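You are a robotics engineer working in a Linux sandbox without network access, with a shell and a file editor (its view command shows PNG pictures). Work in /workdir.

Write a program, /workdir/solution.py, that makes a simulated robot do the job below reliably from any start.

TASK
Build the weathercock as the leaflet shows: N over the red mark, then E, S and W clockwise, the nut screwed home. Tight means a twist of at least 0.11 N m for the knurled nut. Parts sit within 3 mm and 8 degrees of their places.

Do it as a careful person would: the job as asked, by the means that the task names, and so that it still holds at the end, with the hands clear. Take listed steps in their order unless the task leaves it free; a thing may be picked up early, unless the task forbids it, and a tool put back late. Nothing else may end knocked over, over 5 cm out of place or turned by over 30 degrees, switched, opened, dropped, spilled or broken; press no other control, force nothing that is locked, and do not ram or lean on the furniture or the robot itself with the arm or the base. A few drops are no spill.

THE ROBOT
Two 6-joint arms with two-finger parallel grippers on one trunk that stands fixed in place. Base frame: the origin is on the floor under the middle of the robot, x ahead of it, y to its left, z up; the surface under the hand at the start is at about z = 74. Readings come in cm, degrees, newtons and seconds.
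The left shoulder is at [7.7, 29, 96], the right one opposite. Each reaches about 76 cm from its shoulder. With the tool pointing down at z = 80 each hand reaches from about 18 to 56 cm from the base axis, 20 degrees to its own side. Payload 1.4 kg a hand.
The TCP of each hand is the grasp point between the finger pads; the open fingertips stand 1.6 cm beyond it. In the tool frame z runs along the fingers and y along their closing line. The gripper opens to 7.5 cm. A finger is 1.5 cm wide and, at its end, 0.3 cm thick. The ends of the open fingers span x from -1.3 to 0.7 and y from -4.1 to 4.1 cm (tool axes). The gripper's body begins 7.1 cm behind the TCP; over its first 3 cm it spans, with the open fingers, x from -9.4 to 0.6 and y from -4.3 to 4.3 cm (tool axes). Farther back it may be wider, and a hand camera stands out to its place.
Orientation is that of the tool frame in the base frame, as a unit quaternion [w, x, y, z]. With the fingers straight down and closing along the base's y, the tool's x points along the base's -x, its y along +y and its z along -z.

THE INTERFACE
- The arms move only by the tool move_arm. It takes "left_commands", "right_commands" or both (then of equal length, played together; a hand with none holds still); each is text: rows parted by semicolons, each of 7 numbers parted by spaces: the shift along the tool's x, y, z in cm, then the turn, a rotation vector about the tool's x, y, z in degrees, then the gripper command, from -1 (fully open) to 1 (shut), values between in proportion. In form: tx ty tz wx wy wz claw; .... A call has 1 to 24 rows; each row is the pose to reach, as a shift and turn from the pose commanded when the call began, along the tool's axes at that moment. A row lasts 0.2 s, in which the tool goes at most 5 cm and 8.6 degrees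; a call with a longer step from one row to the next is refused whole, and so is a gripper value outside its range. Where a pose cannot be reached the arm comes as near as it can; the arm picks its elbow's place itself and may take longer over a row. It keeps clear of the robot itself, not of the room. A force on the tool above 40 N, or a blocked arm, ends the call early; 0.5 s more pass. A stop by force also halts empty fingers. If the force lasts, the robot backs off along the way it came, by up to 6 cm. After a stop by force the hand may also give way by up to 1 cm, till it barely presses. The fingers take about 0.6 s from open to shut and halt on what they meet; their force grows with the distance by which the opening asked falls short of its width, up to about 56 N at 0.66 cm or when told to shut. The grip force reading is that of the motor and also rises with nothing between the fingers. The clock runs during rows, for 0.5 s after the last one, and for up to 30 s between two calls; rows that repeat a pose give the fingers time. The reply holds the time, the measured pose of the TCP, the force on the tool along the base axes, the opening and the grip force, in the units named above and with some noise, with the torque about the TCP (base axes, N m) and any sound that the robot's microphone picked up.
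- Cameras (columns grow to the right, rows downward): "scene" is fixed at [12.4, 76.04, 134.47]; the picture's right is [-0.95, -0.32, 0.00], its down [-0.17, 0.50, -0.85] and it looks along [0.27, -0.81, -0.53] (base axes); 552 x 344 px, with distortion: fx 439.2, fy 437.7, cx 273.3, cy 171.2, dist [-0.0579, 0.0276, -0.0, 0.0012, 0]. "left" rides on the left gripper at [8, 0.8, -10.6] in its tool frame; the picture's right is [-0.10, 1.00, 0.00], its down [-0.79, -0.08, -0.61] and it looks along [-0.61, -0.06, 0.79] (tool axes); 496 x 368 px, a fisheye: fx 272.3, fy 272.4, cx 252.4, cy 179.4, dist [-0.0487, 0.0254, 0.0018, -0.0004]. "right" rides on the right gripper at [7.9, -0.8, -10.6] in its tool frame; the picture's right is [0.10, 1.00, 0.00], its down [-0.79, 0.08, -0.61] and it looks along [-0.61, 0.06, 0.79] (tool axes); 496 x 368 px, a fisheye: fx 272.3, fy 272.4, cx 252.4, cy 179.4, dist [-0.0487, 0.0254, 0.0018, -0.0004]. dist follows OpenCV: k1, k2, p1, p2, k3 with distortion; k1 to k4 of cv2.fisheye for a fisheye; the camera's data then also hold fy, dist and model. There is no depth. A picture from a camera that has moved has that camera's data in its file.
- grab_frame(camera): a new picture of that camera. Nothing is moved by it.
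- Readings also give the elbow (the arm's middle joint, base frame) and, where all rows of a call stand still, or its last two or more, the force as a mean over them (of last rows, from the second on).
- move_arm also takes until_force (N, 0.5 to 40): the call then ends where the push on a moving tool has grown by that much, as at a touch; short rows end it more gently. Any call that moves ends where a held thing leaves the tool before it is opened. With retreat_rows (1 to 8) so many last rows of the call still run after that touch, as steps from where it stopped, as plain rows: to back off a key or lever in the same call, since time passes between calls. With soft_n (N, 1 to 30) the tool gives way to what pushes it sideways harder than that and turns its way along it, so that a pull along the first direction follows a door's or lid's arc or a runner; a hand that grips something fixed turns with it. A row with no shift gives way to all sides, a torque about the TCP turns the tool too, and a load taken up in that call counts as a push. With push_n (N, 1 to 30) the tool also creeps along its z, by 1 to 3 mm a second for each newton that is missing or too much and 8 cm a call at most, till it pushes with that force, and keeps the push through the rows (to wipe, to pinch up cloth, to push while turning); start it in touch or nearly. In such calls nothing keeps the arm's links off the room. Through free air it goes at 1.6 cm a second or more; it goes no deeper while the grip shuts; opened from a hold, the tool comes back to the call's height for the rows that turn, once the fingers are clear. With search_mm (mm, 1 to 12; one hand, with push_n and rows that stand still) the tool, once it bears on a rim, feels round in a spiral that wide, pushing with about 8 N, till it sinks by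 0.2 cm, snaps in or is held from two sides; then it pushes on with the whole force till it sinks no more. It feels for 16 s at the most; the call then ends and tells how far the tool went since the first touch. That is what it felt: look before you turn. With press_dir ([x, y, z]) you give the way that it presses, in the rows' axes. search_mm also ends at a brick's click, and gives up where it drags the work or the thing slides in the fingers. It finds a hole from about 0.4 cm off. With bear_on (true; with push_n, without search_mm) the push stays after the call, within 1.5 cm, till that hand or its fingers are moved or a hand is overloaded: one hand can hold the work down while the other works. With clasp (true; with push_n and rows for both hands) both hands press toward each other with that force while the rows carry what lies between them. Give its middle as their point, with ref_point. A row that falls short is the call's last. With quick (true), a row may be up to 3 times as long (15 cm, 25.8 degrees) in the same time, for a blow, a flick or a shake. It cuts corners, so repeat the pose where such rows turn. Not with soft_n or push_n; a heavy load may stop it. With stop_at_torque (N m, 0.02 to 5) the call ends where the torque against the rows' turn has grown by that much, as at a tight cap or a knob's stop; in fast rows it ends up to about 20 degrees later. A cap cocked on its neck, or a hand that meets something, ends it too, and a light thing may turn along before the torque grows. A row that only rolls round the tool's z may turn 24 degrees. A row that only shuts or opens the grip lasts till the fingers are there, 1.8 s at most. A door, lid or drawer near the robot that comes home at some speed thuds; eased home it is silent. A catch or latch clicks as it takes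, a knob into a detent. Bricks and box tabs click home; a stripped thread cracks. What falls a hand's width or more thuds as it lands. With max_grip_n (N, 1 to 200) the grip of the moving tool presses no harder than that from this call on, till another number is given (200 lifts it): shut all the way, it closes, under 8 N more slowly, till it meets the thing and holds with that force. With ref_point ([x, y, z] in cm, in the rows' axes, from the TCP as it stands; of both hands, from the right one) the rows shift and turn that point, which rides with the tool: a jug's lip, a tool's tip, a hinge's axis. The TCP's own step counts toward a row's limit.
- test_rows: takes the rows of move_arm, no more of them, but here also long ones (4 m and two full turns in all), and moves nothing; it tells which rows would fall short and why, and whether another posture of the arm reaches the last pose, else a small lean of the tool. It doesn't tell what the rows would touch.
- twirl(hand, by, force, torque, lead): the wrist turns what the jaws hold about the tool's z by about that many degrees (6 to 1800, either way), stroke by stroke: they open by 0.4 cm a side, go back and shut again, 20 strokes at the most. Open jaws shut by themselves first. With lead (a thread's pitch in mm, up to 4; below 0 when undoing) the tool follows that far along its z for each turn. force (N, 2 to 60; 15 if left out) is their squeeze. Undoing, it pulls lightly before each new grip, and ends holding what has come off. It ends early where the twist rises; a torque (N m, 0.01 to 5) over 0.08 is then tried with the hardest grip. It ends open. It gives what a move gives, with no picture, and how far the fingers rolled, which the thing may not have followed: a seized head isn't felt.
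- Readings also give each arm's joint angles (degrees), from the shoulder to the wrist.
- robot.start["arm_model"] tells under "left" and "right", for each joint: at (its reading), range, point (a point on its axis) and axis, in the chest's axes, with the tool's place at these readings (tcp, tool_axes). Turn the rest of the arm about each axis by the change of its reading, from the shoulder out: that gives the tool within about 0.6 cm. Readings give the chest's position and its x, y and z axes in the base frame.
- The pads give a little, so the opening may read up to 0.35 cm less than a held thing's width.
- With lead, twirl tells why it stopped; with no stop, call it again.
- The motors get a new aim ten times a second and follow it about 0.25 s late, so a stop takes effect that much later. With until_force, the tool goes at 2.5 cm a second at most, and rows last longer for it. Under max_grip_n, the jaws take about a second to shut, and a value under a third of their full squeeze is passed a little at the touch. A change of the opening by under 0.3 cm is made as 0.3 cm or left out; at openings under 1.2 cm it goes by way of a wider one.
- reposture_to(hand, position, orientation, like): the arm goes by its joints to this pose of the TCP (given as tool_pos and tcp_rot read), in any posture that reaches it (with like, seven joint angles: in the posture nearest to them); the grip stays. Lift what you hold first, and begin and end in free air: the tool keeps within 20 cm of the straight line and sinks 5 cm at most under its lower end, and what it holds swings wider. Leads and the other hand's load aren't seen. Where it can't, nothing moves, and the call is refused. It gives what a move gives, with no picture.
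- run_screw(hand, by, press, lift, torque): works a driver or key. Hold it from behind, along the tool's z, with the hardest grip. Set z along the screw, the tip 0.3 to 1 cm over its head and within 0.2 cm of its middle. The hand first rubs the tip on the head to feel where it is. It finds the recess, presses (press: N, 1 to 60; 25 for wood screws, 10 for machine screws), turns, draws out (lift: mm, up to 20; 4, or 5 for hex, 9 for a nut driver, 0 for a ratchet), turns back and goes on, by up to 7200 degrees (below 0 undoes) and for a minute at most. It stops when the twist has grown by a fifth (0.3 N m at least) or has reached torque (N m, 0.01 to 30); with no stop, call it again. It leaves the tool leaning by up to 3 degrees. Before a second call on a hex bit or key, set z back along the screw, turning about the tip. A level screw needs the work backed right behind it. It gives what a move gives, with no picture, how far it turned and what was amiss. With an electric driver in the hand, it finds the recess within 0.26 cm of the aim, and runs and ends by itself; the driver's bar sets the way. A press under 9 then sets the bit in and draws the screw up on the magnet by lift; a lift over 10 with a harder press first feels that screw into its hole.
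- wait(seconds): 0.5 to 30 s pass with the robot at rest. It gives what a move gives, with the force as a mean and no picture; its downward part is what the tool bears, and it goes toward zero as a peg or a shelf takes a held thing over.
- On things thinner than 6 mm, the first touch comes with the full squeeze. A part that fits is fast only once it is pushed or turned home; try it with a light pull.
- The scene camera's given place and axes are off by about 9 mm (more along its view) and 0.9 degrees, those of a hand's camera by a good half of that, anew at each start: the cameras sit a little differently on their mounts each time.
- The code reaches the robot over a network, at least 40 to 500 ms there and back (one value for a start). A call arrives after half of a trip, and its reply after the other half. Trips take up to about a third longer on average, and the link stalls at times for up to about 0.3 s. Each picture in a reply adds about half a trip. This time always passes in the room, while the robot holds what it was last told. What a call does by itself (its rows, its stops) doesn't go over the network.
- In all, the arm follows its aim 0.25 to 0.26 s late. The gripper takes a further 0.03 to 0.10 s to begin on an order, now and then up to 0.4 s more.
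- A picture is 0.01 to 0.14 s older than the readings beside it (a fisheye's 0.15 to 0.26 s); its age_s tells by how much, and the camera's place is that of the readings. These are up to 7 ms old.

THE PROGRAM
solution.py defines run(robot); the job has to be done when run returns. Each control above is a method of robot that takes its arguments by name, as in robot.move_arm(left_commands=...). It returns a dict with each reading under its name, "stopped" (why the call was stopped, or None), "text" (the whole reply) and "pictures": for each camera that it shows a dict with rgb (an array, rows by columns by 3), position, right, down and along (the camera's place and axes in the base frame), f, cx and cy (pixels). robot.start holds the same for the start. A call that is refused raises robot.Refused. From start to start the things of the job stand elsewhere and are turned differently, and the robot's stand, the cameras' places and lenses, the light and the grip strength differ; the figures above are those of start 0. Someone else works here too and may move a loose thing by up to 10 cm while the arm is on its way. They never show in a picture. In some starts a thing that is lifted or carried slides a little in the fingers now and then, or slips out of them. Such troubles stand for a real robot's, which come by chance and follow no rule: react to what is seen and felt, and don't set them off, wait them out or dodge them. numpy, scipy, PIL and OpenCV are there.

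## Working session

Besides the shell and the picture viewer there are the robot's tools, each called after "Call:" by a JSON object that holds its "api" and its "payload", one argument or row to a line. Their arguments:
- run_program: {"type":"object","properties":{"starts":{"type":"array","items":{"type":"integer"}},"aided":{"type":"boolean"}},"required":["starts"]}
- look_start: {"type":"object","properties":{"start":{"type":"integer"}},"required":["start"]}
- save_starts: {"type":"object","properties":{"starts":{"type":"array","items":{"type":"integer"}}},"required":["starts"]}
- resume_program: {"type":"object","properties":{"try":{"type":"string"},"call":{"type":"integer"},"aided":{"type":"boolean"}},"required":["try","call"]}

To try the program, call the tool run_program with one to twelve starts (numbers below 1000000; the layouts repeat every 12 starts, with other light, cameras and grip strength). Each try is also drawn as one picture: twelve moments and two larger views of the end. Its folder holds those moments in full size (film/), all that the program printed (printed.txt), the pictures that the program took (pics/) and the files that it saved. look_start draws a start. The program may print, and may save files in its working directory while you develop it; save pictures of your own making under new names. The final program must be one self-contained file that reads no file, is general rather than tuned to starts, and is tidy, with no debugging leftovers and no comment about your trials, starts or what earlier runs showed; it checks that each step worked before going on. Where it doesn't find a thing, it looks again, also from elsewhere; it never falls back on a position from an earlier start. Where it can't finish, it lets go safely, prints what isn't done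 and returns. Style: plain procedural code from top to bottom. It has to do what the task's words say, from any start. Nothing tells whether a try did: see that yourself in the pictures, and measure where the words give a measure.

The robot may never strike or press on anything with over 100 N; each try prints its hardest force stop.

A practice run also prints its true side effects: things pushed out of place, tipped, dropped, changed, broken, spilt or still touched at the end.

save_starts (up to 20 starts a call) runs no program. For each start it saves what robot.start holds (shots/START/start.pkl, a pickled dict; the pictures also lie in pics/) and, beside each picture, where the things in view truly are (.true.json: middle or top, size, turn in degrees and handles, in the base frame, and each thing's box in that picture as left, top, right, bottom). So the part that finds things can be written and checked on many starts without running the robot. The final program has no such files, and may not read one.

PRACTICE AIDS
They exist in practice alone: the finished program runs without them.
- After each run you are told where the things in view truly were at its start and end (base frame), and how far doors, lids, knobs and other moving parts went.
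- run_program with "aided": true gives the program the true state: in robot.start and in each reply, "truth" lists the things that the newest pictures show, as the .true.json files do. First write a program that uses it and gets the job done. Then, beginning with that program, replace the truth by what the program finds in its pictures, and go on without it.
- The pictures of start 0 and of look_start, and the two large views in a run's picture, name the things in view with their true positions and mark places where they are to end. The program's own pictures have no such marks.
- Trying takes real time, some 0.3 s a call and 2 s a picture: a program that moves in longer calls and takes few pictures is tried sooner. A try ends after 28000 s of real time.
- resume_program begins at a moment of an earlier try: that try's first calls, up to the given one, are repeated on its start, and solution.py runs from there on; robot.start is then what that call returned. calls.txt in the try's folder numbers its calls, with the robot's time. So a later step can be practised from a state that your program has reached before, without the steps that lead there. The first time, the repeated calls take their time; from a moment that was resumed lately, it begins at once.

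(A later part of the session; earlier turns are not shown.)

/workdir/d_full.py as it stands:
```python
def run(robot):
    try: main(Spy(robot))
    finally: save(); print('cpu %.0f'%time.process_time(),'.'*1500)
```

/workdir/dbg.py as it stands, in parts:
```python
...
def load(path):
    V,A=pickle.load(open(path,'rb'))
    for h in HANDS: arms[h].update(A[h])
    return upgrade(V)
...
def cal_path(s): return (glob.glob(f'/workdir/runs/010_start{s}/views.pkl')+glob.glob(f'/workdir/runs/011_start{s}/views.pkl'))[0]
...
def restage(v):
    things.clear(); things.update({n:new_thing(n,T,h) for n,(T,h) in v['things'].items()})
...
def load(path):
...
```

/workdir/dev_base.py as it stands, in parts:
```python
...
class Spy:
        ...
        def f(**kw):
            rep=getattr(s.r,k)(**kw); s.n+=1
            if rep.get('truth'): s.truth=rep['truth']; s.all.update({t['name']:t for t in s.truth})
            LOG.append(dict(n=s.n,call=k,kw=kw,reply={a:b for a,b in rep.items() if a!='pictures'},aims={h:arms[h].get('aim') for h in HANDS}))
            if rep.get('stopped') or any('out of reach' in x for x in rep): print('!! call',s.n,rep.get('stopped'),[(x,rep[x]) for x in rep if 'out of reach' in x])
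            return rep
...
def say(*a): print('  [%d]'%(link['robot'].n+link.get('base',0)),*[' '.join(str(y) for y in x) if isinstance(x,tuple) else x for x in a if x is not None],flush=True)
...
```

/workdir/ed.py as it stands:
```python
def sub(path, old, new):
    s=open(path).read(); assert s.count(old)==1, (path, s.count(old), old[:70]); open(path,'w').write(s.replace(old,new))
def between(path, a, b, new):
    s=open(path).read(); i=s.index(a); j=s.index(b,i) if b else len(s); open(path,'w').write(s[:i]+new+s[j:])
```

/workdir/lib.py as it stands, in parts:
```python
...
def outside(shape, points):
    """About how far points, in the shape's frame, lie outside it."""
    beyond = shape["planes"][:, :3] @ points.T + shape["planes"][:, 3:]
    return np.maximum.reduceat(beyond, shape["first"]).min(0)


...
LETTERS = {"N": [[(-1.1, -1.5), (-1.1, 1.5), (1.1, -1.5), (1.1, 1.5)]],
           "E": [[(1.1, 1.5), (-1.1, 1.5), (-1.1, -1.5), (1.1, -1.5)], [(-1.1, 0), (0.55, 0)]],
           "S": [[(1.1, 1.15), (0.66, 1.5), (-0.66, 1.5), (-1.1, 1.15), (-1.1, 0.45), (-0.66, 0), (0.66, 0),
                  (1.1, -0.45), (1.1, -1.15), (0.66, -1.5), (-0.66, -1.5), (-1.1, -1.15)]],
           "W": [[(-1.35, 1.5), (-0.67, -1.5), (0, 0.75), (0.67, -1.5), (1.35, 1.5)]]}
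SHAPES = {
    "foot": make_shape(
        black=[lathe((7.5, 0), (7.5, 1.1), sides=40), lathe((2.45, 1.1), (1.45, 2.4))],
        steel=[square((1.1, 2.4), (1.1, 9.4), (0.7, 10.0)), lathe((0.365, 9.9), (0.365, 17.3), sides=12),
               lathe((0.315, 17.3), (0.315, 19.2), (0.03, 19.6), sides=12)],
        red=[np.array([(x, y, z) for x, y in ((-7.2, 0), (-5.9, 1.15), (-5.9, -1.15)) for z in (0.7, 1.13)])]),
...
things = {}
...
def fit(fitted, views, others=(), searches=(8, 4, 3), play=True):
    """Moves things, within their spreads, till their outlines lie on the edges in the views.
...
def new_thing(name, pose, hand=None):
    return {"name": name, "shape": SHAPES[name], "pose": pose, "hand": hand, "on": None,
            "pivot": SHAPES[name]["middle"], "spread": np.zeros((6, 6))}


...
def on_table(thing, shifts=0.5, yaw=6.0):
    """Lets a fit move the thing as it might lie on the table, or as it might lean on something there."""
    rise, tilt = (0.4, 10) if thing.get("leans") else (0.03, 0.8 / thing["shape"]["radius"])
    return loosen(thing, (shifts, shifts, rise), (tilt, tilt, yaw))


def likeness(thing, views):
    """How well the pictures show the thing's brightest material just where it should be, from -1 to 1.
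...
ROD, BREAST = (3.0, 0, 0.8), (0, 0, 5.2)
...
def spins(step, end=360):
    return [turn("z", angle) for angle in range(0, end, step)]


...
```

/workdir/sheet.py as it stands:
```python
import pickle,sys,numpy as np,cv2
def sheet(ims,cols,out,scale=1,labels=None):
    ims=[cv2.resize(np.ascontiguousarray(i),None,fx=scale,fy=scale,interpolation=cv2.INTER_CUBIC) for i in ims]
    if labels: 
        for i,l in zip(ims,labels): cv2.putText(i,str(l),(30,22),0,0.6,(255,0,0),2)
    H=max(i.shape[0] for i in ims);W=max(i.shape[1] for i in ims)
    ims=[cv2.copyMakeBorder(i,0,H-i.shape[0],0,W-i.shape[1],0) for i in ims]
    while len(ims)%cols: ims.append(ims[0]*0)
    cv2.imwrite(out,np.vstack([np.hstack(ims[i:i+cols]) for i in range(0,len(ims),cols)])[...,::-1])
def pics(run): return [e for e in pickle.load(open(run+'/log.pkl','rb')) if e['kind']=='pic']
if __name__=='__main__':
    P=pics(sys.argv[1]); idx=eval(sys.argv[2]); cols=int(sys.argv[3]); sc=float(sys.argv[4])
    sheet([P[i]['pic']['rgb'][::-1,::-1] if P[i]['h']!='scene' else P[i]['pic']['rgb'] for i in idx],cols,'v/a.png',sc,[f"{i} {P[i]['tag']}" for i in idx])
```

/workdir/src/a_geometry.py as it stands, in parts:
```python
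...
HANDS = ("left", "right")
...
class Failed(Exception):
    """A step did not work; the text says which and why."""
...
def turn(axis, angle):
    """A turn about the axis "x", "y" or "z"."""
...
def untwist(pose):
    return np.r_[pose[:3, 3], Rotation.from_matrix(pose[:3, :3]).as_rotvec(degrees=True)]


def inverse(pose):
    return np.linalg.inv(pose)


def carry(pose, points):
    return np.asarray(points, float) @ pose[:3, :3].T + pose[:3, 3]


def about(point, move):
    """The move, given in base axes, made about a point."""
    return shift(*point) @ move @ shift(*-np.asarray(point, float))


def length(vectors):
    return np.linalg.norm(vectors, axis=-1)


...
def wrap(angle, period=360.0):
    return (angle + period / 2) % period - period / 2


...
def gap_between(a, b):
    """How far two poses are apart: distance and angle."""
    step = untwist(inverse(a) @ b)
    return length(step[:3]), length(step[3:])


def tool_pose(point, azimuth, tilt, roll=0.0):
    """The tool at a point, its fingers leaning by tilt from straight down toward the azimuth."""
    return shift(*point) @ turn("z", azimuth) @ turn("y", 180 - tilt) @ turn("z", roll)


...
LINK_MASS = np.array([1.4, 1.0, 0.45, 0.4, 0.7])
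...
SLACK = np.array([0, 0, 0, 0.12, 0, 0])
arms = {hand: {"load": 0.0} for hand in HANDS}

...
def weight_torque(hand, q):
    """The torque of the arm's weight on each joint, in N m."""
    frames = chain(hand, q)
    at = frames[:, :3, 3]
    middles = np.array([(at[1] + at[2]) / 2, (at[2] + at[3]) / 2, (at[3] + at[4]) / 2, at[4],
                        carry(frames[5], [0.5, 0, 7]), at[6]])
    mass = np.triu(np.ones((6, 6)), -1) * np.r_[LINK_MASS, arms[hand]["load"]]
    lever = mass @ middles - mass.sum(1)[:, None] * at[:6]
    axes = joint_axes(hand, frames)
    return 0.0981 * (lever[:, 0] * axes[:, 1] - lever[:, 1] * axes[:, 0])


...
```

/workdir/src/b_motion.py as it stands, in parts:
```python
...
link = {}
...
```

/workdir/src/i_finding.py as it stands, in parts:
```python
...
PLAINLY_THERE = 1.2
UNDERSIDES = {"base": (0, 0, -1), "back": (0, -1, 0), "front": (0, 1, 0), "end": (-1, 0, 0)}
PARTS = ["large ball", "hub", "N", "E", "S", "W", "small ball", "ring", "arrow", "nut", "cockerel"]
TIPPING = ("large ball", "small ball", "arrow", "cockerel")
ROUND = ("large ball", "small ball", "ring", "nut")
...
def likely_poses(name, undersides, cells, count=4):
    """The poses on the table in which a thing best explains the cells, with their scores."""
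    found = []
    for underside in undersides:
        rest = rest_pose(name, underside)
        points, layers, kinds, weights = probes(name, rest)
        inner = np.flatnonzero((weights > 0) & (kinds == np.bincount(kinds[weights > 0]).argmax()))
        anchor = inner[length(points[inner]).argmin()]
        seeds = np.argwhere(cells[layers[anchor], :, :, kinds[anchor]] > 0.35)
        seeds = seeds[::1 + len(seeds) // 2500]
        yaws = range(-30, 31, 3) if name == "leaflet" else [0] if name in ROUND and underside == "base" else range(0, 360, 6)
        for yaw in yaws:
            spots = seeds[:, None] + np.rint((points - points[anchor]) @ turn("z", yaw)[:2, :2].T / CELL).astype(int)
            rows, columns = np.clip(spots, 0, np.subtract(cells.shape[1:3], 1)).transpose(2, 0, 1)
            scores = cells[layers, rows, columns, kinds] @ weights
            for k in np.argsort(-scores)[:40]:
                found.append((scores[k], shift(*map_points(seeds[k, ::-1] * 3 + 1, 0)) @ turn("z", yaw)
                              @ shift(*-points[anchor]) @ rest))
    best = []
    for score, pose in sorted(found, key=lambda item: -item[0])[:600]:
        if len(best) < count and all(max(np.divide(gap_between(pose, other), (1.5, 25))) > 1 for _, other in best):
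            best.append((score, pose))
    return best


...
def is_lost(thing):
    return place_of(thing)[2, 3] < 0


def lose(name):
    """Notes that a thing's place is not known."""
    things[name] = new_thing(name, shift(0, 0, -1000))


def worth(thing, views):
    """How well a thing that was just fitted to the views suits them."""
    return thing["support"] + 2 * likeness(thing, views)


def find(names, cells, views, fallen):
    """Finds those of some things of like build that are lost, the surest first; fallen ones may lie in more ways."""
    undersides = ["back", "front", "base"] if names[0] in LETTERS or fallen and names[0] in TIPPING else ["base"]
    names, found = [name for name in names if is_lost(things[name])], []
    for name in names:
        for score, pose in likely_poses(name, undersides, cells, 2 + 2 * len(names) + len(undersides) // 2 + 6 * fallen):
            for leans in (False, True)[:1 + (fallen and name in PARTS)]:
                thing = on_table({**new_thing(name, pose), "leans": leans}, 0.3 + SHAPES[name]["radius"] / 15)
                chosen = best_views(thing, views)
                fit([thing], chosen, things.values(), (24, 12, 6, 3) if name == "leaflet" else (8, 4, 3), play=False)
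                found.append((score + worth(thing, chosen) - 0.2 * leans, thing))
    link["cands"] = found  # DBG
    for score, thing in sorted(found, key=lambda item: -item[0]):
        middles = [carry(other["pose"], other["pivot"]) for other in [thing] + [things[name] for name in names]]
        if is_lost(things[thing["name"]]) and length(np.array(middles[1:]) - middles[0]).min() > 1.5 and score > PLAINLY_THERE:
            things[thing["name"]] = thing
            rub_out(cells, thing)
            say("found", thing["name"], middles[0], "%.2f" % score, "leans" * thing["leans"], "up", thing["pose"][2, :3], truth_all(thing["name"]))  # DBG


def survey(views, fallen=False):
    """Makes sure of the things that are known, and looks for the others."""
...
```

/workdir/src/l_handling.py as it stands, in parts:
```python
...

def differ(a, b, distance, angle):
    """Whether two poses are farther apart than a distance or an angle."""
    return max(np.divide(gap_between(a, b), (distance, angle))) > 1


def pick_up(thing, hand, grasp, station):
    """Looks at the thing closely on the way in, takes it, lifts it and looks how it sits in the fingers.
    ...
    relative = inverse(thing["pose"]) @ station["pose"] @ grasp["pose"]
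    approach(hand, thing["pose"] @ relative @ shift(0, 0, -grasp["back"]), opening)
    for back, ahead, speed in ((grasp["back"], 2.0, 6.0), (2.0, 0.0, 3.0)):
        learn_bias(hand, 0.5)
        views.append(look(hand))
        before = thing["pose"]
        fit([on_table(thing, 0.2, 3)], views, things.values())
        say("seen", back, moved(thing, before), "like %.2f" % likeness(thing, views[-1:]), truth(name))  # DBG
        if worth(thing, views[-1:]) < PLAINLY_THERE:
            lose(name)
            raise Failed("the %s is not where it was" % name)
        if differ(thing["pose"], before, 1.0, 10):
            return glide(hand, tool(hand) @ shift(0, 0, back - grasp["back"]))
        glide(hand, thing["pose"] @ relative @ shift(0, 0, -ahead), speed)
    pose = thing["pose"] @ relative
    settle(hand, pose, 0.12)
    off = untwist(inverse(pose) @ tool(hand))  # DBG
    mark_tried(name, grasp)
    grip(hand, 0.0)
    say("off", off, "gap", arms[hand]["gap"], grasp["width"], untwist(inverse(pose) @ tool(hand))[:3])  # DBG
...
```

```bash
cd /workdir && python3 - <<'E'
from ed import *
p='src/a_geometry.py'
sub(p,'arms = {hand: {"load": 0.0} for hand in HANDS}','arms = {hand: {} for hand in HANDS}')
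sub(p,'''    middles = np.array([(at[1] + at[2]) / 2, (at[2] + at[3]) / 2, (at[3] + at[4]) / 2, at[4],
                        carry(frames[5], [0.5, 0, 7]), at[6]])
    mass = np.triu(np.ones((6, 6)), -1) * np.r_[LINK_MASS, arms[hand]["load"]]
''','''    middles = np.vstack([(at[1:4] + at[2:5]) / 2, at[4], carry(frames[5], [0.5, 0, 7])])
    mass = np.triu(np.ones((6, 5)), -1) * LINK_MASS
''')
sub('src/i_finding.py','''if is_lost(things[name])], []''','''if is_lost(things[name]) and not things[name]["on"]], []''')
E
./build.sh d_full.py; cat > t4.py <<'E'
from dbg import *
import sys,time,lib
lib.truth_all=lambda n:None
C={}
def _say(*a):
    if a[0]=='found': C[a[1]]=(float(a[3]),link['cands'])
lib.say=_say
for s in eval(sys.argv[1]):
    V=load(sys.argv[2]%s if len(sys.argv)>2 else cal_path(s))[:26]; P=pickle.load(open(f'v/poses{s%12}.pkl','rb')); t0=time.time(); C.clear()
    for n in ['foot','leaflet','rack']+PARTS: lose(n)
    survey(V); print('start',s,round(time.time()-t0), 'missing',[n for n in things if is_lost(things[n])]); o=[]
    for n,t in things.items():
        if is_lost(t): continue
        if n in P:
            d=length(carry(t['pose'],t['pivot'])-carry(P[n],t['pivot'])); a=gap_between(t['pose'],P[n])[1]; a=0 if n in ROUND else wrap(a,90) if n=='hub' else a
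            sc,cands=C[n]; mid=carry(t['pose'],t['pivot'])
            rival=max([w for w,c in cands if (length(carry(c['pose'],c['pivot'])-mid)<1.5)!=(c['name']==n) or c['name']==n and n not in ROUND+('hub',) and gap_between(c['pose'],t['pose'])[1]>30]+[0])
            o.append('%s %s%.1f/%.0f %.1f+%.1f'%(n[:5],'BAD ' if d>1.0 or abs(a)>6 else '',d,a,sc,sc-rival))
        else: o.append('%s %.1f'%(n,C[n][0]))
    print('  '+' | '.join(o),flush=True)
    if len(sys.argv)<=2: pickle.dump({n:t['pose'] for n,t in things.items()},open(f'v/found{s}.pkl','wb'))
E
export OMP_NUM_THREADS=1; (python3 t4.py "range(0,6)" > a.txt 2>&1 &  python3 t4.py "range(6,12)" > b.txt 2>&1; wait); cat a.txt b.txt
```

```text
start 0 32 missing []
  foot 0.1/1 3.2+1.0 | leaflet 2.4 | rack 3.0 | large 0.0/0 3.3+1.8 | hub 0.0/-0 3.4+3.4 | N 0.0/0 3.2+0.3 | E 0.1/0 3.2+0.1 | S 0.0/1 2.9+0.1 | W 0.1/1 3.2+0.3 | small 0.1/0 3.3+3.3 | ring 0.0/0 3.4+2.8 | arrow 0.0/0 3.3+0.8 | nut 0.0/0 3.6+3.6 | cocke 0.1/1 3.3+0.7
start 1 30 missing []
  foot 0.1/2 3.1+1.5 | leaflet 2.6 | rack 2.8 | large 0.0/0 3.3+1.6 | hub 0.0/0 3.4+3.4 | N 0.1/2 3.3+0.5 | E 0.1/2 3.1+0.1 | S 0.1/1 3.0+0.3 | W 0.1/1 3.2+0.4 | small 0.0/0 3.4+3.4 | ring 0.1/0 3.4+2.6 | arrow 0.1/0 3.0+0.6 | nut 0.0/0 3.5+2.7 | cocke 0.1/1 3.2+0.7
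start 2 30 missing []
  foot 0.1/1 3.1+3.1 | leaflet 2.5 | rack 2.8 | large 0.0/0 3.4+1.7 | hub 0.0/-0 3.3+3.3 | N 0.1/1 3.2+0.5 | E 0.0/1 3.2+0.2 | S 0.1/0 3.2+0.3 | W 0.1/1 3.3+0.6 | small 0.0/0 3.6+3.6 | ring 0.0/0 3.4+2.8 | arrow 0.0/0 3.4+0.9 | nut 0.0/0 3.5+3.5 | cocke 0.1/1 3.3+0.9
start 3 32 missing []
  foot 0.1/1 3.2+1.3 | leaflet 2.5 | rack 2.8 | large 0.0/0 3.3+1.5 | hub BAD 0.0/8 2.9+2.9 | N 0.1/1 3.3+0.2 | E 0.0/1 3.2+0.2 | S 0.0/2 3.1+0.2 | W 0.1/1 3.2+0.1 | small 0.0/0 3.5+3.5 | ring 0.0/0 3.4+2.2 | arrow 0.0/0 3.3+0.8 | nut 0.0/0 3.7+3.7 | cocke 0.1/1 3.2+0.6
start 4 32 missing []
  foot 0.1/1 3.2+0.9 | leaflet 2.5 | rack 2.9 | large 0.0/0 3.4+1.5 | hub 0.0/0 3.4+3.4 | N 0.1/2 3.4+0.5 | E 0.0/1 3.2+0.1 | S 0.1/0 3.1+0.2 | W 0.1/1 3.2+0.4 | small 0.0/0 3.5+3.5 | ring 0.0/0 3.5+1.5 | arrow 0.0/0 3.4+0.9 | nut 0.0/0 3.6+3.6 | cocke 0.1/1 3.4+0.9
start 5 33 missing []
  foot 0.1/0 3.2+1.0 | leaflet 2.5 | rack 2.8 | large 0.0/0 3.2+1.5 | hub 0.0/-0 3.3+3.3 | N 0.1/0 3.0+0.3 | E 0.0/1 3.0+0.2 | S 0.1/0 2.9+0.2 | W 0.1/1 3.1+0.4 | small 0.0/0 3.3+3.3 | ring 0.2/0 3.4+2.5 | arrow 0.0/0 3.1+0.7 | nut 0.0/0 3.6+3.2 | cocke 0.1/1 3.2+0.7
start 6 33 missing []
  foot 0.1/1 3.1+1.1 | leaflet 2.5 | rack 2.8 | large 0.0/0 3.3+1.5 | hub 0.0/0 3.4+3.4 | N 0.1/1 3.2+0.5 | E 0.1/0 3.2+0.2 | S 0.0/1 3.3+0.4 | W 0.0/2 3.3+0.6 | small 0.0/0 3.5+3.5 | ring 0.1/0 3.5+2.7 | arrow 0.1/0 3.1+0.6 | nut 0.0/0 3.6+2.4 | cocke 0.1/1 3.3+0.8
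start 7 31 missing []
  foot 0.1/0 3.2+1.2 | leaflet 2.3 | rack 2.8 | large 0.0/0 3.4+1.8 | hub 0.0/0 3.3+3.3 | N 0.1/1 3.3+0.4 | E 0.0/1 3.2+0.1 | S 0.1/1 3.1+0.3 | W 0.1/1 3.3+0.4 | small 0.0/0 3.5+3.5 | ring 0.1/0 3.1+2.1 | arrow 0.0/0 3.3+0.8 | nut 0.0/0 3.6+3.6 | cocke 0.1/1 3.4+0.8
start 8 31 missing []
  foot 0.1/1 3.1+1.1 | leaflet 2.4 | rack 2.8 | large 0.1/0 3.3+1.7 | hub 0.0/-0 3.3+3.3 | N 0.1/1 3.2+0.6 | E 0.1/2 3.2+0.2 | S 0.1/0 3.2+0.3 | W 0.1/1 3.3+0.7 | small 0.0/0 3.5+3.5 | ring 0.1/0 3.3+0.9 | arrow 0.1/0 3.1+0.6 | nut 0.0/0 3.5+3.5 | cocke 0.1/1 3.4+0.8
start 9 31 missing []
  foot 0.1/0 3.2+1.4 | leaflet 2.4 | rack 2.7 | large 0.0/0 3.3+1.6 | hub 0.1/-0 3.4+3.4 | N 0.1/0 3.0+0.2 | E 0.2/1 3.0+0.1 | S 0.1/0 3.0+0.1 | W 0.1/2 3.1+0.4 | small 0.0/0 3.4+3.4 | ring 0.1/0 3.5+0.7 | arrow 0.0/0 3.4+0.8 | nut 0.1/0 3.6+2.7 | cocke 0.1/1 3.3+0.7
start 10 31 missing []
  foot 0.1/1 3.2+0.9 | leaflet 2.4 | rack 2.9 | large 0.0/0 3.3+1.5 | hub 0.0/-0 3.4+3.4 | N 0.1/1 3.3+0.5 | E 0.1/1 3.0+0.0 | S 0.1/2 3.2+0.2 | W 0.1/1 3.1+0.3 | small 0.0/0 3.4+3.4 | ring 0.2/0 3.4+1.2 | arrow 0.0/0 3.0+0.7 | nut 0.0/0 3.5+3.5 | cocke 0.1/1 3.4+0.7
start 11 31 missing []
  foot 0.1/1 3.2+1.0 | leaflet 2.4 | rack 2.7 | large 0.0/0 3.4+1.6 | hub 0.0/-0 3.4+3.4 | N 0.1/1 3.0+0.2 | E 0.0/2 3.3+0.1 | S 0.1/0 3.2+-0.0 | W 0.0/2 3.4+0.6 | small 0.0/0 3.5+3.5 | ring 0.1/0 3.1+2.1 | arrow 0.0/0 3.4+0.7 | nut 0.0/0 3.5+2.7 | cocke 0.1/1 3.3+0.8
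```

```bash
cd /workdir && cat > t36.py <<'E'
from dbg import *
import sys,re
FLIP=about(ROD,turn('x',180))
for s in eval(sys.argv[1]):
    V=load(f'runs/028_start{s}/views.pkl')
    ns=[int(m.group(1)) for l in open(f'runs/028_start{s}/printed.txt') if (m:=re.match(r'\s+\[(\d+)\] seen 5',l))]
    for i,v in enumerate(V[:-1]):
        if v['n'] not in ns: continue
        restage(v); tcp=v['stances'][v['hand']]['frames'][6]@(0,0,5,1)
        n=min(PARTS,key=lambda n: outside(SHAPES[n],carry(inverse(things[n]['pose']),tcp[None,:3]))[0])
        t=things[n]; b=t['pose']; R=[]
        if n in LETTERS: var=[(m+'f'*k,m,b@F) for m in LETTERS for k,F in enumerate((np.eye(4),FLIP))]
        elif n=='hub': var=[(n if a==0 else str(a),n,b@turn('z',a)) for a in range(0,90,15)]
        else: continue
        del things[n]
        for lab,m,P in var:
            c=on_table(new_thing(m,P),.2,3); fit([c],[v],things.values(),play=False); c['name']='x'
            R.append((lab,c['support'],likeness(c,[v]),wrap(untwist(inverse(b)@c['pose'])[5],90)))
        own=next(r for r in R if r[0]==n); riv=sorted([r for r in R if r[0]!=n],key=lambda r:-r[1]-2*r[2])
        print(s,v['n'],n,'%.2f %.2f'%own[1:3],'|',*['%s %+.2f(%+.2f)%s'%(r[0],r[1]+2*r[2]-own[1]-2*own[2],r[1]-own[1],'@%.0f'%r[3] if n=='hub' else '') for r in riv[:3+2*(n=='hub')]],'|',*['f %+.2f'%(r[1]-own[1]) for r in riv if r[0]==n+'f'])
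E
export OMP_NUM_THREADS=1; python3 t36.py "(1,3,4,5,7,8,10,12)"
```

```text
1 123 hub 0.81 0.87 | 75 -0.06(-0.06)@-8 15 -0.09(-0.08)@8 60 -0.17(-0.15)@-30 45 -0.22(-0.19)@-45 30 -0.24(-0.20)@30 |
1 167 N 0.76 0.91 | Wf -1.10(-0.37) W -1.16(-0.30) Nf -1.18(-0.36) | f -0.36
1 186 N 0.72 0.94 | W -1.03(-0.30) Nf -1.04(-0.31) Wf -1.13(-0.41) | f -0.31
1 202 N 0.63 0.96 | Nf -1.00(-0.26) W -1.12(-0.30) Wf -1.20(-0.39) | f -0.26
1 235 E 0.71 0.89 | Ef -0.03(-0.03) S -0.34(-0.18) Sf -0.54(-0.20) | f -0.03
1 263 E 0.39 0.88 | Ef -0.05(-0.02) Sf -0.14(-0.03) S -0.49(-0.05) | f -0.02
3 125 hub 0.80 0.85 | 75 -0.06(-0.05)@-4 15 -0.12(-0.11)@4 45 -0.26(-0.18)@-45 60 -0.26(-0.18)@-31 30 -0.27(-0.20)@30 |
3 162 N 0.83 0.91 | Nf -0.34(-0.14) W -0.47(-0.15) Sf -0.49(-0.16) | f -0.14
3 182 N 0.64 0.97 | Nf -0.99(-0.23) W -1.07(-0.25) Wf -1.15(-0.32) | f -0.23
3 200 N 0.69 0.94 | Nf -0.93(-0.25) W -1.04(-0.30) Wf -1.10(-0.36) | f -0.25
3 218 N 0.71 0.96 | Nf -1.03(-0.29) W -1.07(-0.32) Wf -1.20(-0.40) | f -0.29
3 234 N 0.67 0.95 | W -0.93(-0.29) Nf -0.93(-0.25) Wf -1.09(-0.33) | f -0.25
3 251 N 0.70 0.95 | Nf -0.87(-0.21) W -1.00(-0.28) Wf -1.17(-0.39) | f -0.21
3 269 N 0.73 0.95 | Nf -0.97(-0.28) W -1.03(-0.31) Wf -1.15(-0.38) | f -0.28
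4 125 hub 0.76 0.85 | 75 -0.05(-0.06)@-10 15 -0.06(-0.05)@14 30 -0.11(-0.09)@29 45 -0.12(-0.11)@-44 60 -0.14(-0.12)@-29 |
4 161 N 0.67 0.96 | Wf -1.05(-0.30) W -1.26(-0.21) Nf -1.30(-0.29) | f -0.29
4 182 N 0.71 0.95 | Nf -0.88(-0.24) W -1.07(-0.30) Wf -1.21(-0.38) | f -0.24
5 126 hub 0.81 0.80 | 15 -0.10(-0.09)@6 75 -0.12(-0.10)@-8 60 -0.27(-0.21)@-29 45 -0.29(-0.24)@-45 30 -0.30(-0.25)@30 |
5 170 N 0.75 0.88 | Nf -0.58(-0.24) W -0.58(-0.21) Wf -0.69(-0.31) | f -0.24
5 189 N 0.76 0.90 | W -0.98(-0.31) Nf -1.00(-0.33) Wf -1.24(-0.42) | f -0.33
5 222 E 0.83 0.91 | Ef -0.13(-0.13) S -0.83(-0.30) Sf -0.93(-0.40) | f -0.13
5 240 E 0.73 0.85 | Ef -0.09(-0.09) S -0.52(-0.16) Sf -0.63(-0.24) | f -0.09
5 284 W 0.83 0.86 | N -0.42(-0.15) S -0.47(-0.16) Sf -0.49(-0.14) | f -0.23
7 122 hub 0.85 0.83 | 75 -0.07(-0.06)@-4 15 -0.09(-0.08)@3 45 -0.26(-0.18)@-45 60 -0.26(-0.17)@-30 30 -0.28(-0.21)@31 |
7 164 N 0.83 0.88 | Nf -0.59(-0.23) S -0.86(-0.24) Sf -0.89(-0.29) | f -0.23
8 126 hub 0.84 0.91 | 75 -0.05(-0.04)@-2 15 -0.10(-0.09)@3 60 -0.31(-0.22)@-31 45 -0.32(-0.22)@-45 30 -0.36(-0.25)@29 |
8 165 N 0.76 0.78 | W -0.33(-0.27) Nf -0.41(-0.29) Wf -0.73(-0.43) | f -0.29
8 187 N 0.75 0.95 | W -0.01(-0.01) Wf -0.05(-0.07) Nf -0.07(-0.07) | f -0.07
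8 239 E 0.72 0.88 | Ef -0.06(-0.07) Sf -0.35(-0.17) S -0.40(-0.07) | f -0.07
8 259 E 0.63 0.89 | Ef -0.16(-0.16) S -0.81(-0.09) Sf -0.94(-0.25) | f -0.16
10 124 hub 0.85 0.92 | 75 -0.05(-0.04)@-1 15 -0.10(-0.10)@3 45 -0.33(-0.21)@44 30 -0.34(-0.22)@30 60 -0.34(-0.23)@-29 |
10 166 N 0.71 0.92 | Nf -0.73(-0.27) W -0.77(-0.20) Wf -0.80(-0.31) | f -0.27
10 187 N 0.67 0.90 | W -0.85(-0.26) Nf -0.85(-0.24) Wf -0.91(-0.33) | f -0.24
10 217 E 0.59 0.84 | Ef -0.01(-0.01) S -0.06(+0.00) Nf -0.07(+0.00) | f -0.01
10 246 S 0.86 0.86 | Sf -0.27(-0.17) E -0.30(-0.11) Ef -0.38(-0.18) | f -0.17
10 265 S 0.64 0.87 | E -0.67(-0.10) N -0.74(-0.16) Ef -0.86(-0.28) | f -0.28
10 312 W 0.81 0.76 | N -0.40(-0.26) Nf -0.55(-0.34) E -0.69(-0.33) | f -0.42
10 336 W 0.74 0.93 | N -0.05(-0.03) Wf -0.07(-0.05) Nf -0.10(-0.07) | f -0.05
12 131 hub 0.83 0.89 | 75 -0.05(-0.06)@-11 15 -0.09(-0.08)@12 60 -0.14(-0.13)@-29 30 -0.15(-0.12)@29 45 -0.15(-0.13)@-44 |
12 173 N 0.79 0.90 | W -0.35(-0.20) Nf -0.43(-0.24) Wf -0.64(-0.28) | f -0.24
12 193 N 0.77 0.82 | Nf -0.36(-0.12) W -0.45(-0.12) S -0.63(-0.14) | f -0.12
12 226 E 0.86 0.93 | Ef -0.16(-0.16) S -0.65(-0.16) Sf -0.78(-0.28) | f -0.16
12 245 E 0.77 0.86 | Ef -0.18(-0.18) S -0.64(-0.11) Sf -0.70(-0.30) | f -0.18
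```

```bash
cd /workdir && python3 - <<'E'
from ed import *
p='src/i_finding.py'
sub(p,'''        yaws = range(-30, 31, 3) if name == "leaflet" else [0] if name in ROUND and underside == "base" else range(0, 360, 6)
        for yaw in yaws:
''','''        for yaw in [0] if name in ROUND and underside == "base" else YAWS.get(name, range(0, 360, 6)):
''')
sub(p,'''PARTS = [''','''YAWS = {"leaflet": range(-30, 31, 3), "hub": range(0, 88, 22)}
PARTS = [''')
sub(p,'''all(max(np.divide(gap_between(pose, other), (1.5, 25))) > 1 for _, other in best)''','''all(differ(pose, other, 1.5, 21) for _, other in best)''')
p='src/l_handling.py'
d='''def differ(a, b, distance, angle):
    """Whether two poses are farther apart than a distance or an angle."""
    return max(np.divide(gap_between(a, b), (distance, angle))) > 1


'''
sub(p,d,'''def think_again(thing, views):
    """Tries from close by whether a thing is turned, turned over or another letter; tells whether it is."""
    name, others = thing["name"], [other for other in things.values() if other is not thing]
    if name in LETTERS:
        guesses = [(letter, flip) for letter in LETTERS for flip in (np.eye(4), about(ROD, turn("x", 180)))]
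    else:
        guesses = [(name, spin) for spin in spins(15, 90) if name == "hub"]
    best, verdict = max(worth(thing, views) + 0.12, PLAINLY_THERE + 0.4), None
    for kind, change in guesses:
        rival = on_table({**thing, "shape": SHAPES[kind], "pose": thing["pose"] @ change}, 0.2, 3)
        fit([rival], views, others, play=False)
        if not things[kind]["on"] and worth(rival, views) > best:
            best, verdict = worth(rival, views), (kind, rival["pose"])
    if verdict:
        say("rethought", name, verdict[0], "%.2f %.2f" % (worth(thing, views), best))  # DBG
        thing["pose"] = things[verdict[0]]["pose"]
        things[verdict[0]]["pose"] = verdict[1]
    return bool(verdict)


''')
sub('src/a_geometry.py','def tool_pose(',d+'def tool_pose(')
sub(p,'''        if worth(thing, views[-1:]) < PLAINLY_THERE:
            lose(name)
            raise Failed("the %s is not where it was" % name)
''','''        if len(views) == 1 and think_again(thing, views):
            return
        if worth(thing, views[-1:]) < PLAINLY_THERE:
            lose(name)
            raise Failed("the %s is not where it was" % name)
''')
E
./build.sh d_full.py; sed -i 's/things\[n\]\[.pose.\]=p\[-1\]\[2\]\[.pose.\] if p else seats_of(n)\[0\]\[0\]/things[n]["pose"]=p[-1][2]["pose"] if p else seats_of(n)[0][0]/' t5.py
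export OMP_NUM_THREADS=1; (python3 t5.py "range(0,6)" > a.txt 2>&1 &  python3 t5.py "range(6,12)" > b.txt 2>&1; wait); cat a.txt b.txt | awk '/layout/{printf "\n%s:",$0; next} {n=gsub(/ > /," > "); printf " %s=%s", $1, ($NF=="NONE"?"NONE":(n+1)/2)}'; echo; grep -h "cocke\|arrow" a.txt b.txt | cut -c1-260
```

```text
layout 0: large=1 hub=1 N=2 E=2 S=1 W=3 small=1 ring=1 arrow=1 nut=1 cocke=2
layout 1: large=1 hub=1 N=2 E=2 S=2 W=2 small=1 ring=1 arrow=1 nut=1 cocke=2
layout 2: large=1 hub=1 N=2 E=2 S=2 W=2 small=1 ring=1 arrow=1 nut=1 cocke=2
layout 3: large=1 hub=1 N=2 E=2 S=2 W=2 small=1 ring=1 arrow=2 nut=1 cocke=2
layout 4: large=1 hub=1 N=2 E=2 S=2 W=3 small=1 ring=1 arrow=1 nut=1 cocke=3
layout 5: large=1 hub=1 N=2 E=NONE S=NONE W=2 small=1 ring=1 arrow=1 nut=1 cocke=2
layout 6: large=1 hub=1 N=2 E=2 S=1 W=2 small=1 ring=NONE arrow=1 nut=1 cocke=2
layout 7: large=1 hub=1 N=2 E=2 S=2 W=3 small=1 ring=1 arrow=1 nut=1 cocke=3
layout 8: large=1 hub=1 N=2 E=2 S=1 W=2 small=1 ring=1 arrow=1 nut=1 cocke=2
layout 9: large=1 hub=1 N=2 E=2 S=1 W=2 small=1 ring=1 arrow=1 nut=1 cocke=2
layout 10: large=1 hub=1 N=2 E=1 S=2 W=2 small=1 ring=1 arrow=1 nut=1 cocke=2
layout 11: large=1 hub=1 N=2 E=1 S=1 W=2 small=1 ring=1 arrow=1 nut=1 cocke=2
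  arrow  3s r start t44 az89 p1.2 c3.3 r22 e133 > r seat t44 az-27 p1.2 c3.3 r23 e43
  cocke 11s r skew17 t33 az-38 p5.2 c0.2 r17 e33 > r rest(base 38,-21) t33 az-54 p5.2 c0.2 r43 e104 > l rest(base 38,-21) t61 az-54 p5.2 c0.0 r39 e82 > l seat t60 az-72 p5.2 c0.0 r28 e51
  arrow  0s l start t52 az-57 p1.2 c0.2 r43 e91 > l seat t52 az-68 p1.2 c0.2 r32 e61
  cocke  1s r start t47 az-55 p5.2 c0.0 r29 e59 > r rest(base 28,-7) t47 az90 p5.2 c0.0 r29 e129 > l rest(base 28,-7) t61 az-90 p5.2 c0.0 r39 e122 > l seat t60 az-68 p5.2 c0.0 r31 e59
  arrow  0s r start t56 az62 p1.2 c5.5 r22 e61 > r seat t56 az-25 p1.2 c5.5 r21 e39
  cocke  1s r start t7 az20 p5.2 c0.0 r48 e110 > r rest(base 28,-21) t7 az90 p5.2 c0.0 r37 e120 > l rest(base 28,-21) t61 az-90 p5.2 c0.0 r44 e92 > l seat t60 az-70 p5.2 c0.0 r32 e60
  arrow  1s r start t16 az51 p1.2 c0.2 r40 e81 > r rest(base 38,-20) t16 az-36 p1.2 c0.2 r51 e104 > l rest(base 38,-20) t52 az-36 p1.2 c0.2 r33 e71 > l seat t52 az-68 p1.2 c0.2 r34 e66
  cocke  1s r start t47 az25 p5.2 c0.0 r34 e69 > r rest(base 28,-7) t47 az90 p5.2 c0.0 r30 e128 > l rest(base 28,-7) t57 az-90 p5.2 c0.0 r41 e119 > l seat t56 az-68 p5.2 c0.0 r31 e57
  arrow  0s r start t44 az-20 p1.2 c3.3 r33 e126 > r seat t44 az68 p1.2 c3.3 r27 e51
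  cocke  6s r skew21 t61 az-45 p5.2 c0.0 r14 e31 > r rest(base 28,10) t61 az90 p5.2 c0.0 r45 e116 > r rest(base 28,10) t29 az90 p5.2 c0.0 r41 e84 > r rest(base 38,-21) t29 az-54 p5.2 c0.0 r44 e104 > l rest(base 38,-21) t61 az-54 p5.2 c0.0 r39 e81 > l seat t60 
  arrow  0s l start t56 az-73 p2.1 c9.0 r17 e38 > l seat t56 az18 p2.1 c9.0 r38 e74
  cocke  1s r start t51 az49 p5.2 c0.0 r29 e61 > r rest(base 38,-7) t51 az90 p5.2 c0.0 r36 e107 > l rest(base 38,-7) t61 az-90 p5.2 c0.0 r35 e100 > l seat t60 az-72 p5.2 c0.0 r23 e39
  arrow  5s l start t44 az-139^ p2.1 c9.0 r26 e53 > l seat t44 az49^ p2.1 c9.0 r22 e38
  cocke  8s r start t21 az68 p5.2 c0.0 r41 e82 > r rest(base 38,-21) t21 az-54 p5.2 c0.0 r43 e101 > l rest(base 38,-21) t57 az-54 p5.2 c0.0 r37 e77 > l seat t56 az-71 p5.2 c0.0 r33 e62
  arrow  0s l start t48 az1 p1.2 c0.2 r23 e49 > l seat t48 az-71 p1.2 c0.2 r26 e50
  cocke  7s r skew21 t61 az65 p5.2 c0.2 r17 e36 > r rest(base 28,15) t61 az90 p5.2 c0.2 r49 e107 > r rest(base 28,15) t29 az90 p5.2 c0.0 r35 e71 > r rest(base 38,-21) t29 az-54 p5.2 c0.0 r43 e104 > l rest(base 38,-21) t61 az-54 p5.2 c0.0 r39 e81 > l seat t60 a
  arrow  0s r start t40 az75 p2.1 c6.8 r19 e137 > r seat t40 az49 p2.1 c6.8 r26 e48
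  cocke  1s r start t63 az53 p5.2 c0.0 r14 e31 > r rest(base 28,-7) t63 az90 p5.2 c0.0 r22 e138 > l rest(base 28,-7) t61 az-90 p5.2 c0.0 r39 e121 > l seat t60 az-71 p5.2 c0.0 r30 e56
  arrow  0s l start t52 az13 p1.2 c0.2 r37 e77 > l seat t52 az-69 p1.2 c0.2 r36 e69
  cocke  2s r start t17 az-25 p5.2 c0.0 r45 e113 > r rest(base 38,-21) t17 az-54 p5.2 c0.0 r48 e100 > l rest(base 38,-21) t57 az-54 p5.2 c0.0 r37 e76 > l seat t56 az-69 p5.2 c0.0 r32 e59
  arrow  0s r start t44 az-42 p1.2 c3.3 r16 e144 > r seat t44 az66 p1.2 c3.3 r26 e48
  cocke  1s r start t25 az3 p5.2 c0.0 r45 e91 > r rest(base 38,-21) t25 az-54 p5.2 c0.0 r45 e102 > l rest(base 38,-21) t61 az-54 p5.2 c0.0 r39 e81 > l seat t60 az-69 p5.2 c0.0 r32 e61
  arrow  0s l start t52 az-79 p1.2 c0.2 r36 e75 > l seat t52 az-71 p1.2 c0.2 r35 e72
  cocke  1s r start t47 az65 p5.2 c0.0 r27 e56 > r rest(base 38,-7) t47 az90 p5.2 c0.0 r39 e106 > l rest(base 38,-7) t53 az-90 p5.2 c0.0 r39 e94 > l seat t52 az-71 p5.2 c0.0 r30 e56
```

```bash
cd /workdir && ls && wc -l src/*.py && cat build.sh && cat d_full.py && cat dev_base.py
```

```text
__pycache__
a.txt
all0.pkl
b.txt
build.sh
d_a.py
d_cal.py
d_full.py
dbg.py
design.py
dev_base.py
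dev_cal.py
e2.py
e3.py
e4.py
e5.py
e6.py
ed.py
explore_lib.py
fit3.pkl
fitk.py
fitk2.py
fitk3.py
kin.py
lag.py
layouts.py
lib.py
mk.sh
mont.py
pics
plot.py
poses0.pkl
rect.py
runs
sfm.py
sfm2.py
sheet.py
shots
solution.py
src
src_ctx6
start0
t1.py
t10.py
t11.py
t12.py
t13.py
t14.py
t15.py
t16.py
t17.py
t18.py
t19.py
t2.py
t20.py
t21.py
t22.py
t23.py
t24.py
t25.py
t26.py
t27.py
t28.py
t29.py
t3.py
t30.py
t31.py
t32.py
t33.py
t34.py
t35.py
t36.py
t4.py
t5.py
t6.py
t7.py
t8.py
t9.py
t_cal.py
t_cal2.py
t_cal3.py
t_fit.py
t_sheet.py
tune.py
v
   193 src/a_geometry.py
   164 src/b_motion.py
    72 src/c_camera.py
   169 src/d_shapes.py
   202 src/f_fitting.py
   148 src/g_paths.py
   227 src/h_calibration.py
   201 src/i_finding.py
   220 src/j_planning.py
    38 src/k_looking.py
   295 src/l_handling.py
    92 src/m_nut.py
   145 src/n_main.py
  2166 total
#!/bin/bash
# ./build.sh            -> final program (lines ending in "# DBG" dropped);  ./build.sh tail.py -> program with a dev tail
cd /workdir
if [ -z "$1" ]; then cat src/*.py | grep -v '# DBG$' > solution.py; else cat src/*.py dev_base.py "$@" > solution.py; fi
cat src/*.py > lib.py
python3 -m py_compile solution.py
def run(robot):
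    try: main(Spy(robot))
    finally: save(); print('cpu %.0f'%time.process_time(),'.'*1500)
import pickle, time, os
np.set_printoptions(precision=2,suppress=True,linewidth=200)
VIEWS=[]; LOG=[]
class Spy:
    def __init__(s,r): s.r=r; s.start=r.start; s.Refused=r.Refused; s.truth=r.start.get('truth'); s.n=0; s.all={}
    def __getattr__(s,k):
        def f(**kw):
            rep=getattr(s.r,k)(**kw); s.n+=1
            if rep.get('truth'): s.truth=rep['truth']; s.all.update({t['name']:t for t in s.truth})
            LOG.append(dict(n=s.n,call=k,kw=kw,reply={a:b for a,b in rep.items() if a!='pictures'},aims={h:arms[h].get('aim') for h in HANDS}))
            if rep.get('stopped') or any('out of reach' in x for x in rep): print('!! call',s.n,rep.get('stopped'),[(x,rep[x]) for x in rep if 'out of reach' in x])
            return rep
        return f
_look=look
def look(hand):
    v=_look(hand); v['n']=link['robot'].n; v['truth']=LOG[-1]['reply'].get('truth'); v['things']={n:(place_of(t) if t['on'] else t['pose'],t['hand']) for n,t in things.items()}; VIEWS.append(v); return v
def save():
    pickle.dump(([{k:x for k,x in v.items() if k not in('image',)} for v in VIEWS],arms),open('views.pkl','wb')); pickle.dump(LOG,open('log.pkl','wb'))
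def load_cal(path):
    V,A=pickle.load(open(path,'rb'))
    for h in HANDS:
        for k in ('stand','offset','flex','slack','mount'): arms[h][k]=A[h][k]
        take_stance(h,np.zeros(6))
    for v in V: v['image']=v['rgb'].astype(np.float32)
    return V
def load_start(s):
    import glob
    V=load_cal((glob.glob(f'/workdir/runs/010_start{s}/views.pkl')+glob.glob(f'/workdir/runs/011_start{s}/views.pkl'))[0])
    things.update({n:new_thing(n,T) for n,T in pickle.load(open(f'/workdir/v/found{s}.pkl','rb')).items()}); return V
def start_number(): return int(os.getcwd().split('start')[-1].split('_')[0])
def checkpoint(label):
    n=link['robot'].n+link.get('base',0); print('CHECKPOINT',label,n,flush=True)
    pickle.dump((n,arms,{k:{a:b for a,b in t.items() if a!='shape'} for k,t in things.items()}),open(f'cp_{n}.pkl','wb'))
def restore(path):
    n,A,T=pickle.load(open(path,'rb')); link['base']=n
    for h in HANDS: arms[h].update(A[h])
    things.clear(); things.update({k:{'on':None,**t,'shape':SHAPES[k]} for k,t in T.items()})
def describe(h,g,st):
    T=st['pose']@g['pose']; z=T[:3,2]; q=rough_readings(h,T)
    return '%s %s%s t%.0f az%.0f%s p%.1f c%.1f r%.0f'%(h[0],st['kind'],('(%s %.0f,%.0f)'%(st['group'][0],*st['pose'][:2,3])) if st['kind']=='rest' else '%.0f'%st['cost'] if st['cost'] else '',angle_between(z,(0,0,-1)),heading(z),'^' if T[2,0]>.1 else '',g['point'][0] or g['point'][2],g['cost'],joint_room(h,q))
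def say(*a): print('  [%d]'%(link['robot'].n+link.get('base',0)),*[' '.join(str(y) for y in x) if isinstance(x,tuple) else x for x in a if x is not None],flush=True)
def moved(t,before):
    return '%s %s s%.2f/%d'%(carry(t['pose'],t['pivot'])-carry(before,t['pivot']),untwist(t['pose']@inverse(before))[3:].round(1),t['support'],t['showed'])
def do_old(name):
    t=things[name]
    while not t['on']:
        steps=plan(t); print(name,steps and ' > '.join(describe(*x) for x in steps),flush=True)
        if not t['hand']: pick_up(t,*steps[0])
        elif steps[0][2]['kind']=='seat': insert(t,*steps[0])
        else: put_down(t,*steps[0])
        checkpoint(name)
def resume(robot,path): link['robot']=Spy(robot); link['calibrated']=True; restore('/workdir/runs/'+path+'.pkl')

LONG_NAMES={'large ball':'large copper ball','hub':'compass hub','N':'north arm','E':'east arm','S':'south arm','W':'west arm','small ball':'small copper ball','ring':'bearing ring','arrow':'wind arrow','cockerel':'copper cockerel','nut':'knurled nut','foot':'weathercock foot'}
def _short(t): return t and 'T%s y%.0f t%.0f'%(t['centre'],t['yaw'],t['tilt'])
def truth(name): return _short(next((t for t in link['robot'].truth or [] if t['name']==LONG_NAMES.get(name,name)),None))
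def truth_all(name): return _short(link['robot'].all.get(LONG_NAMES.get(name,name)))
main=run
```

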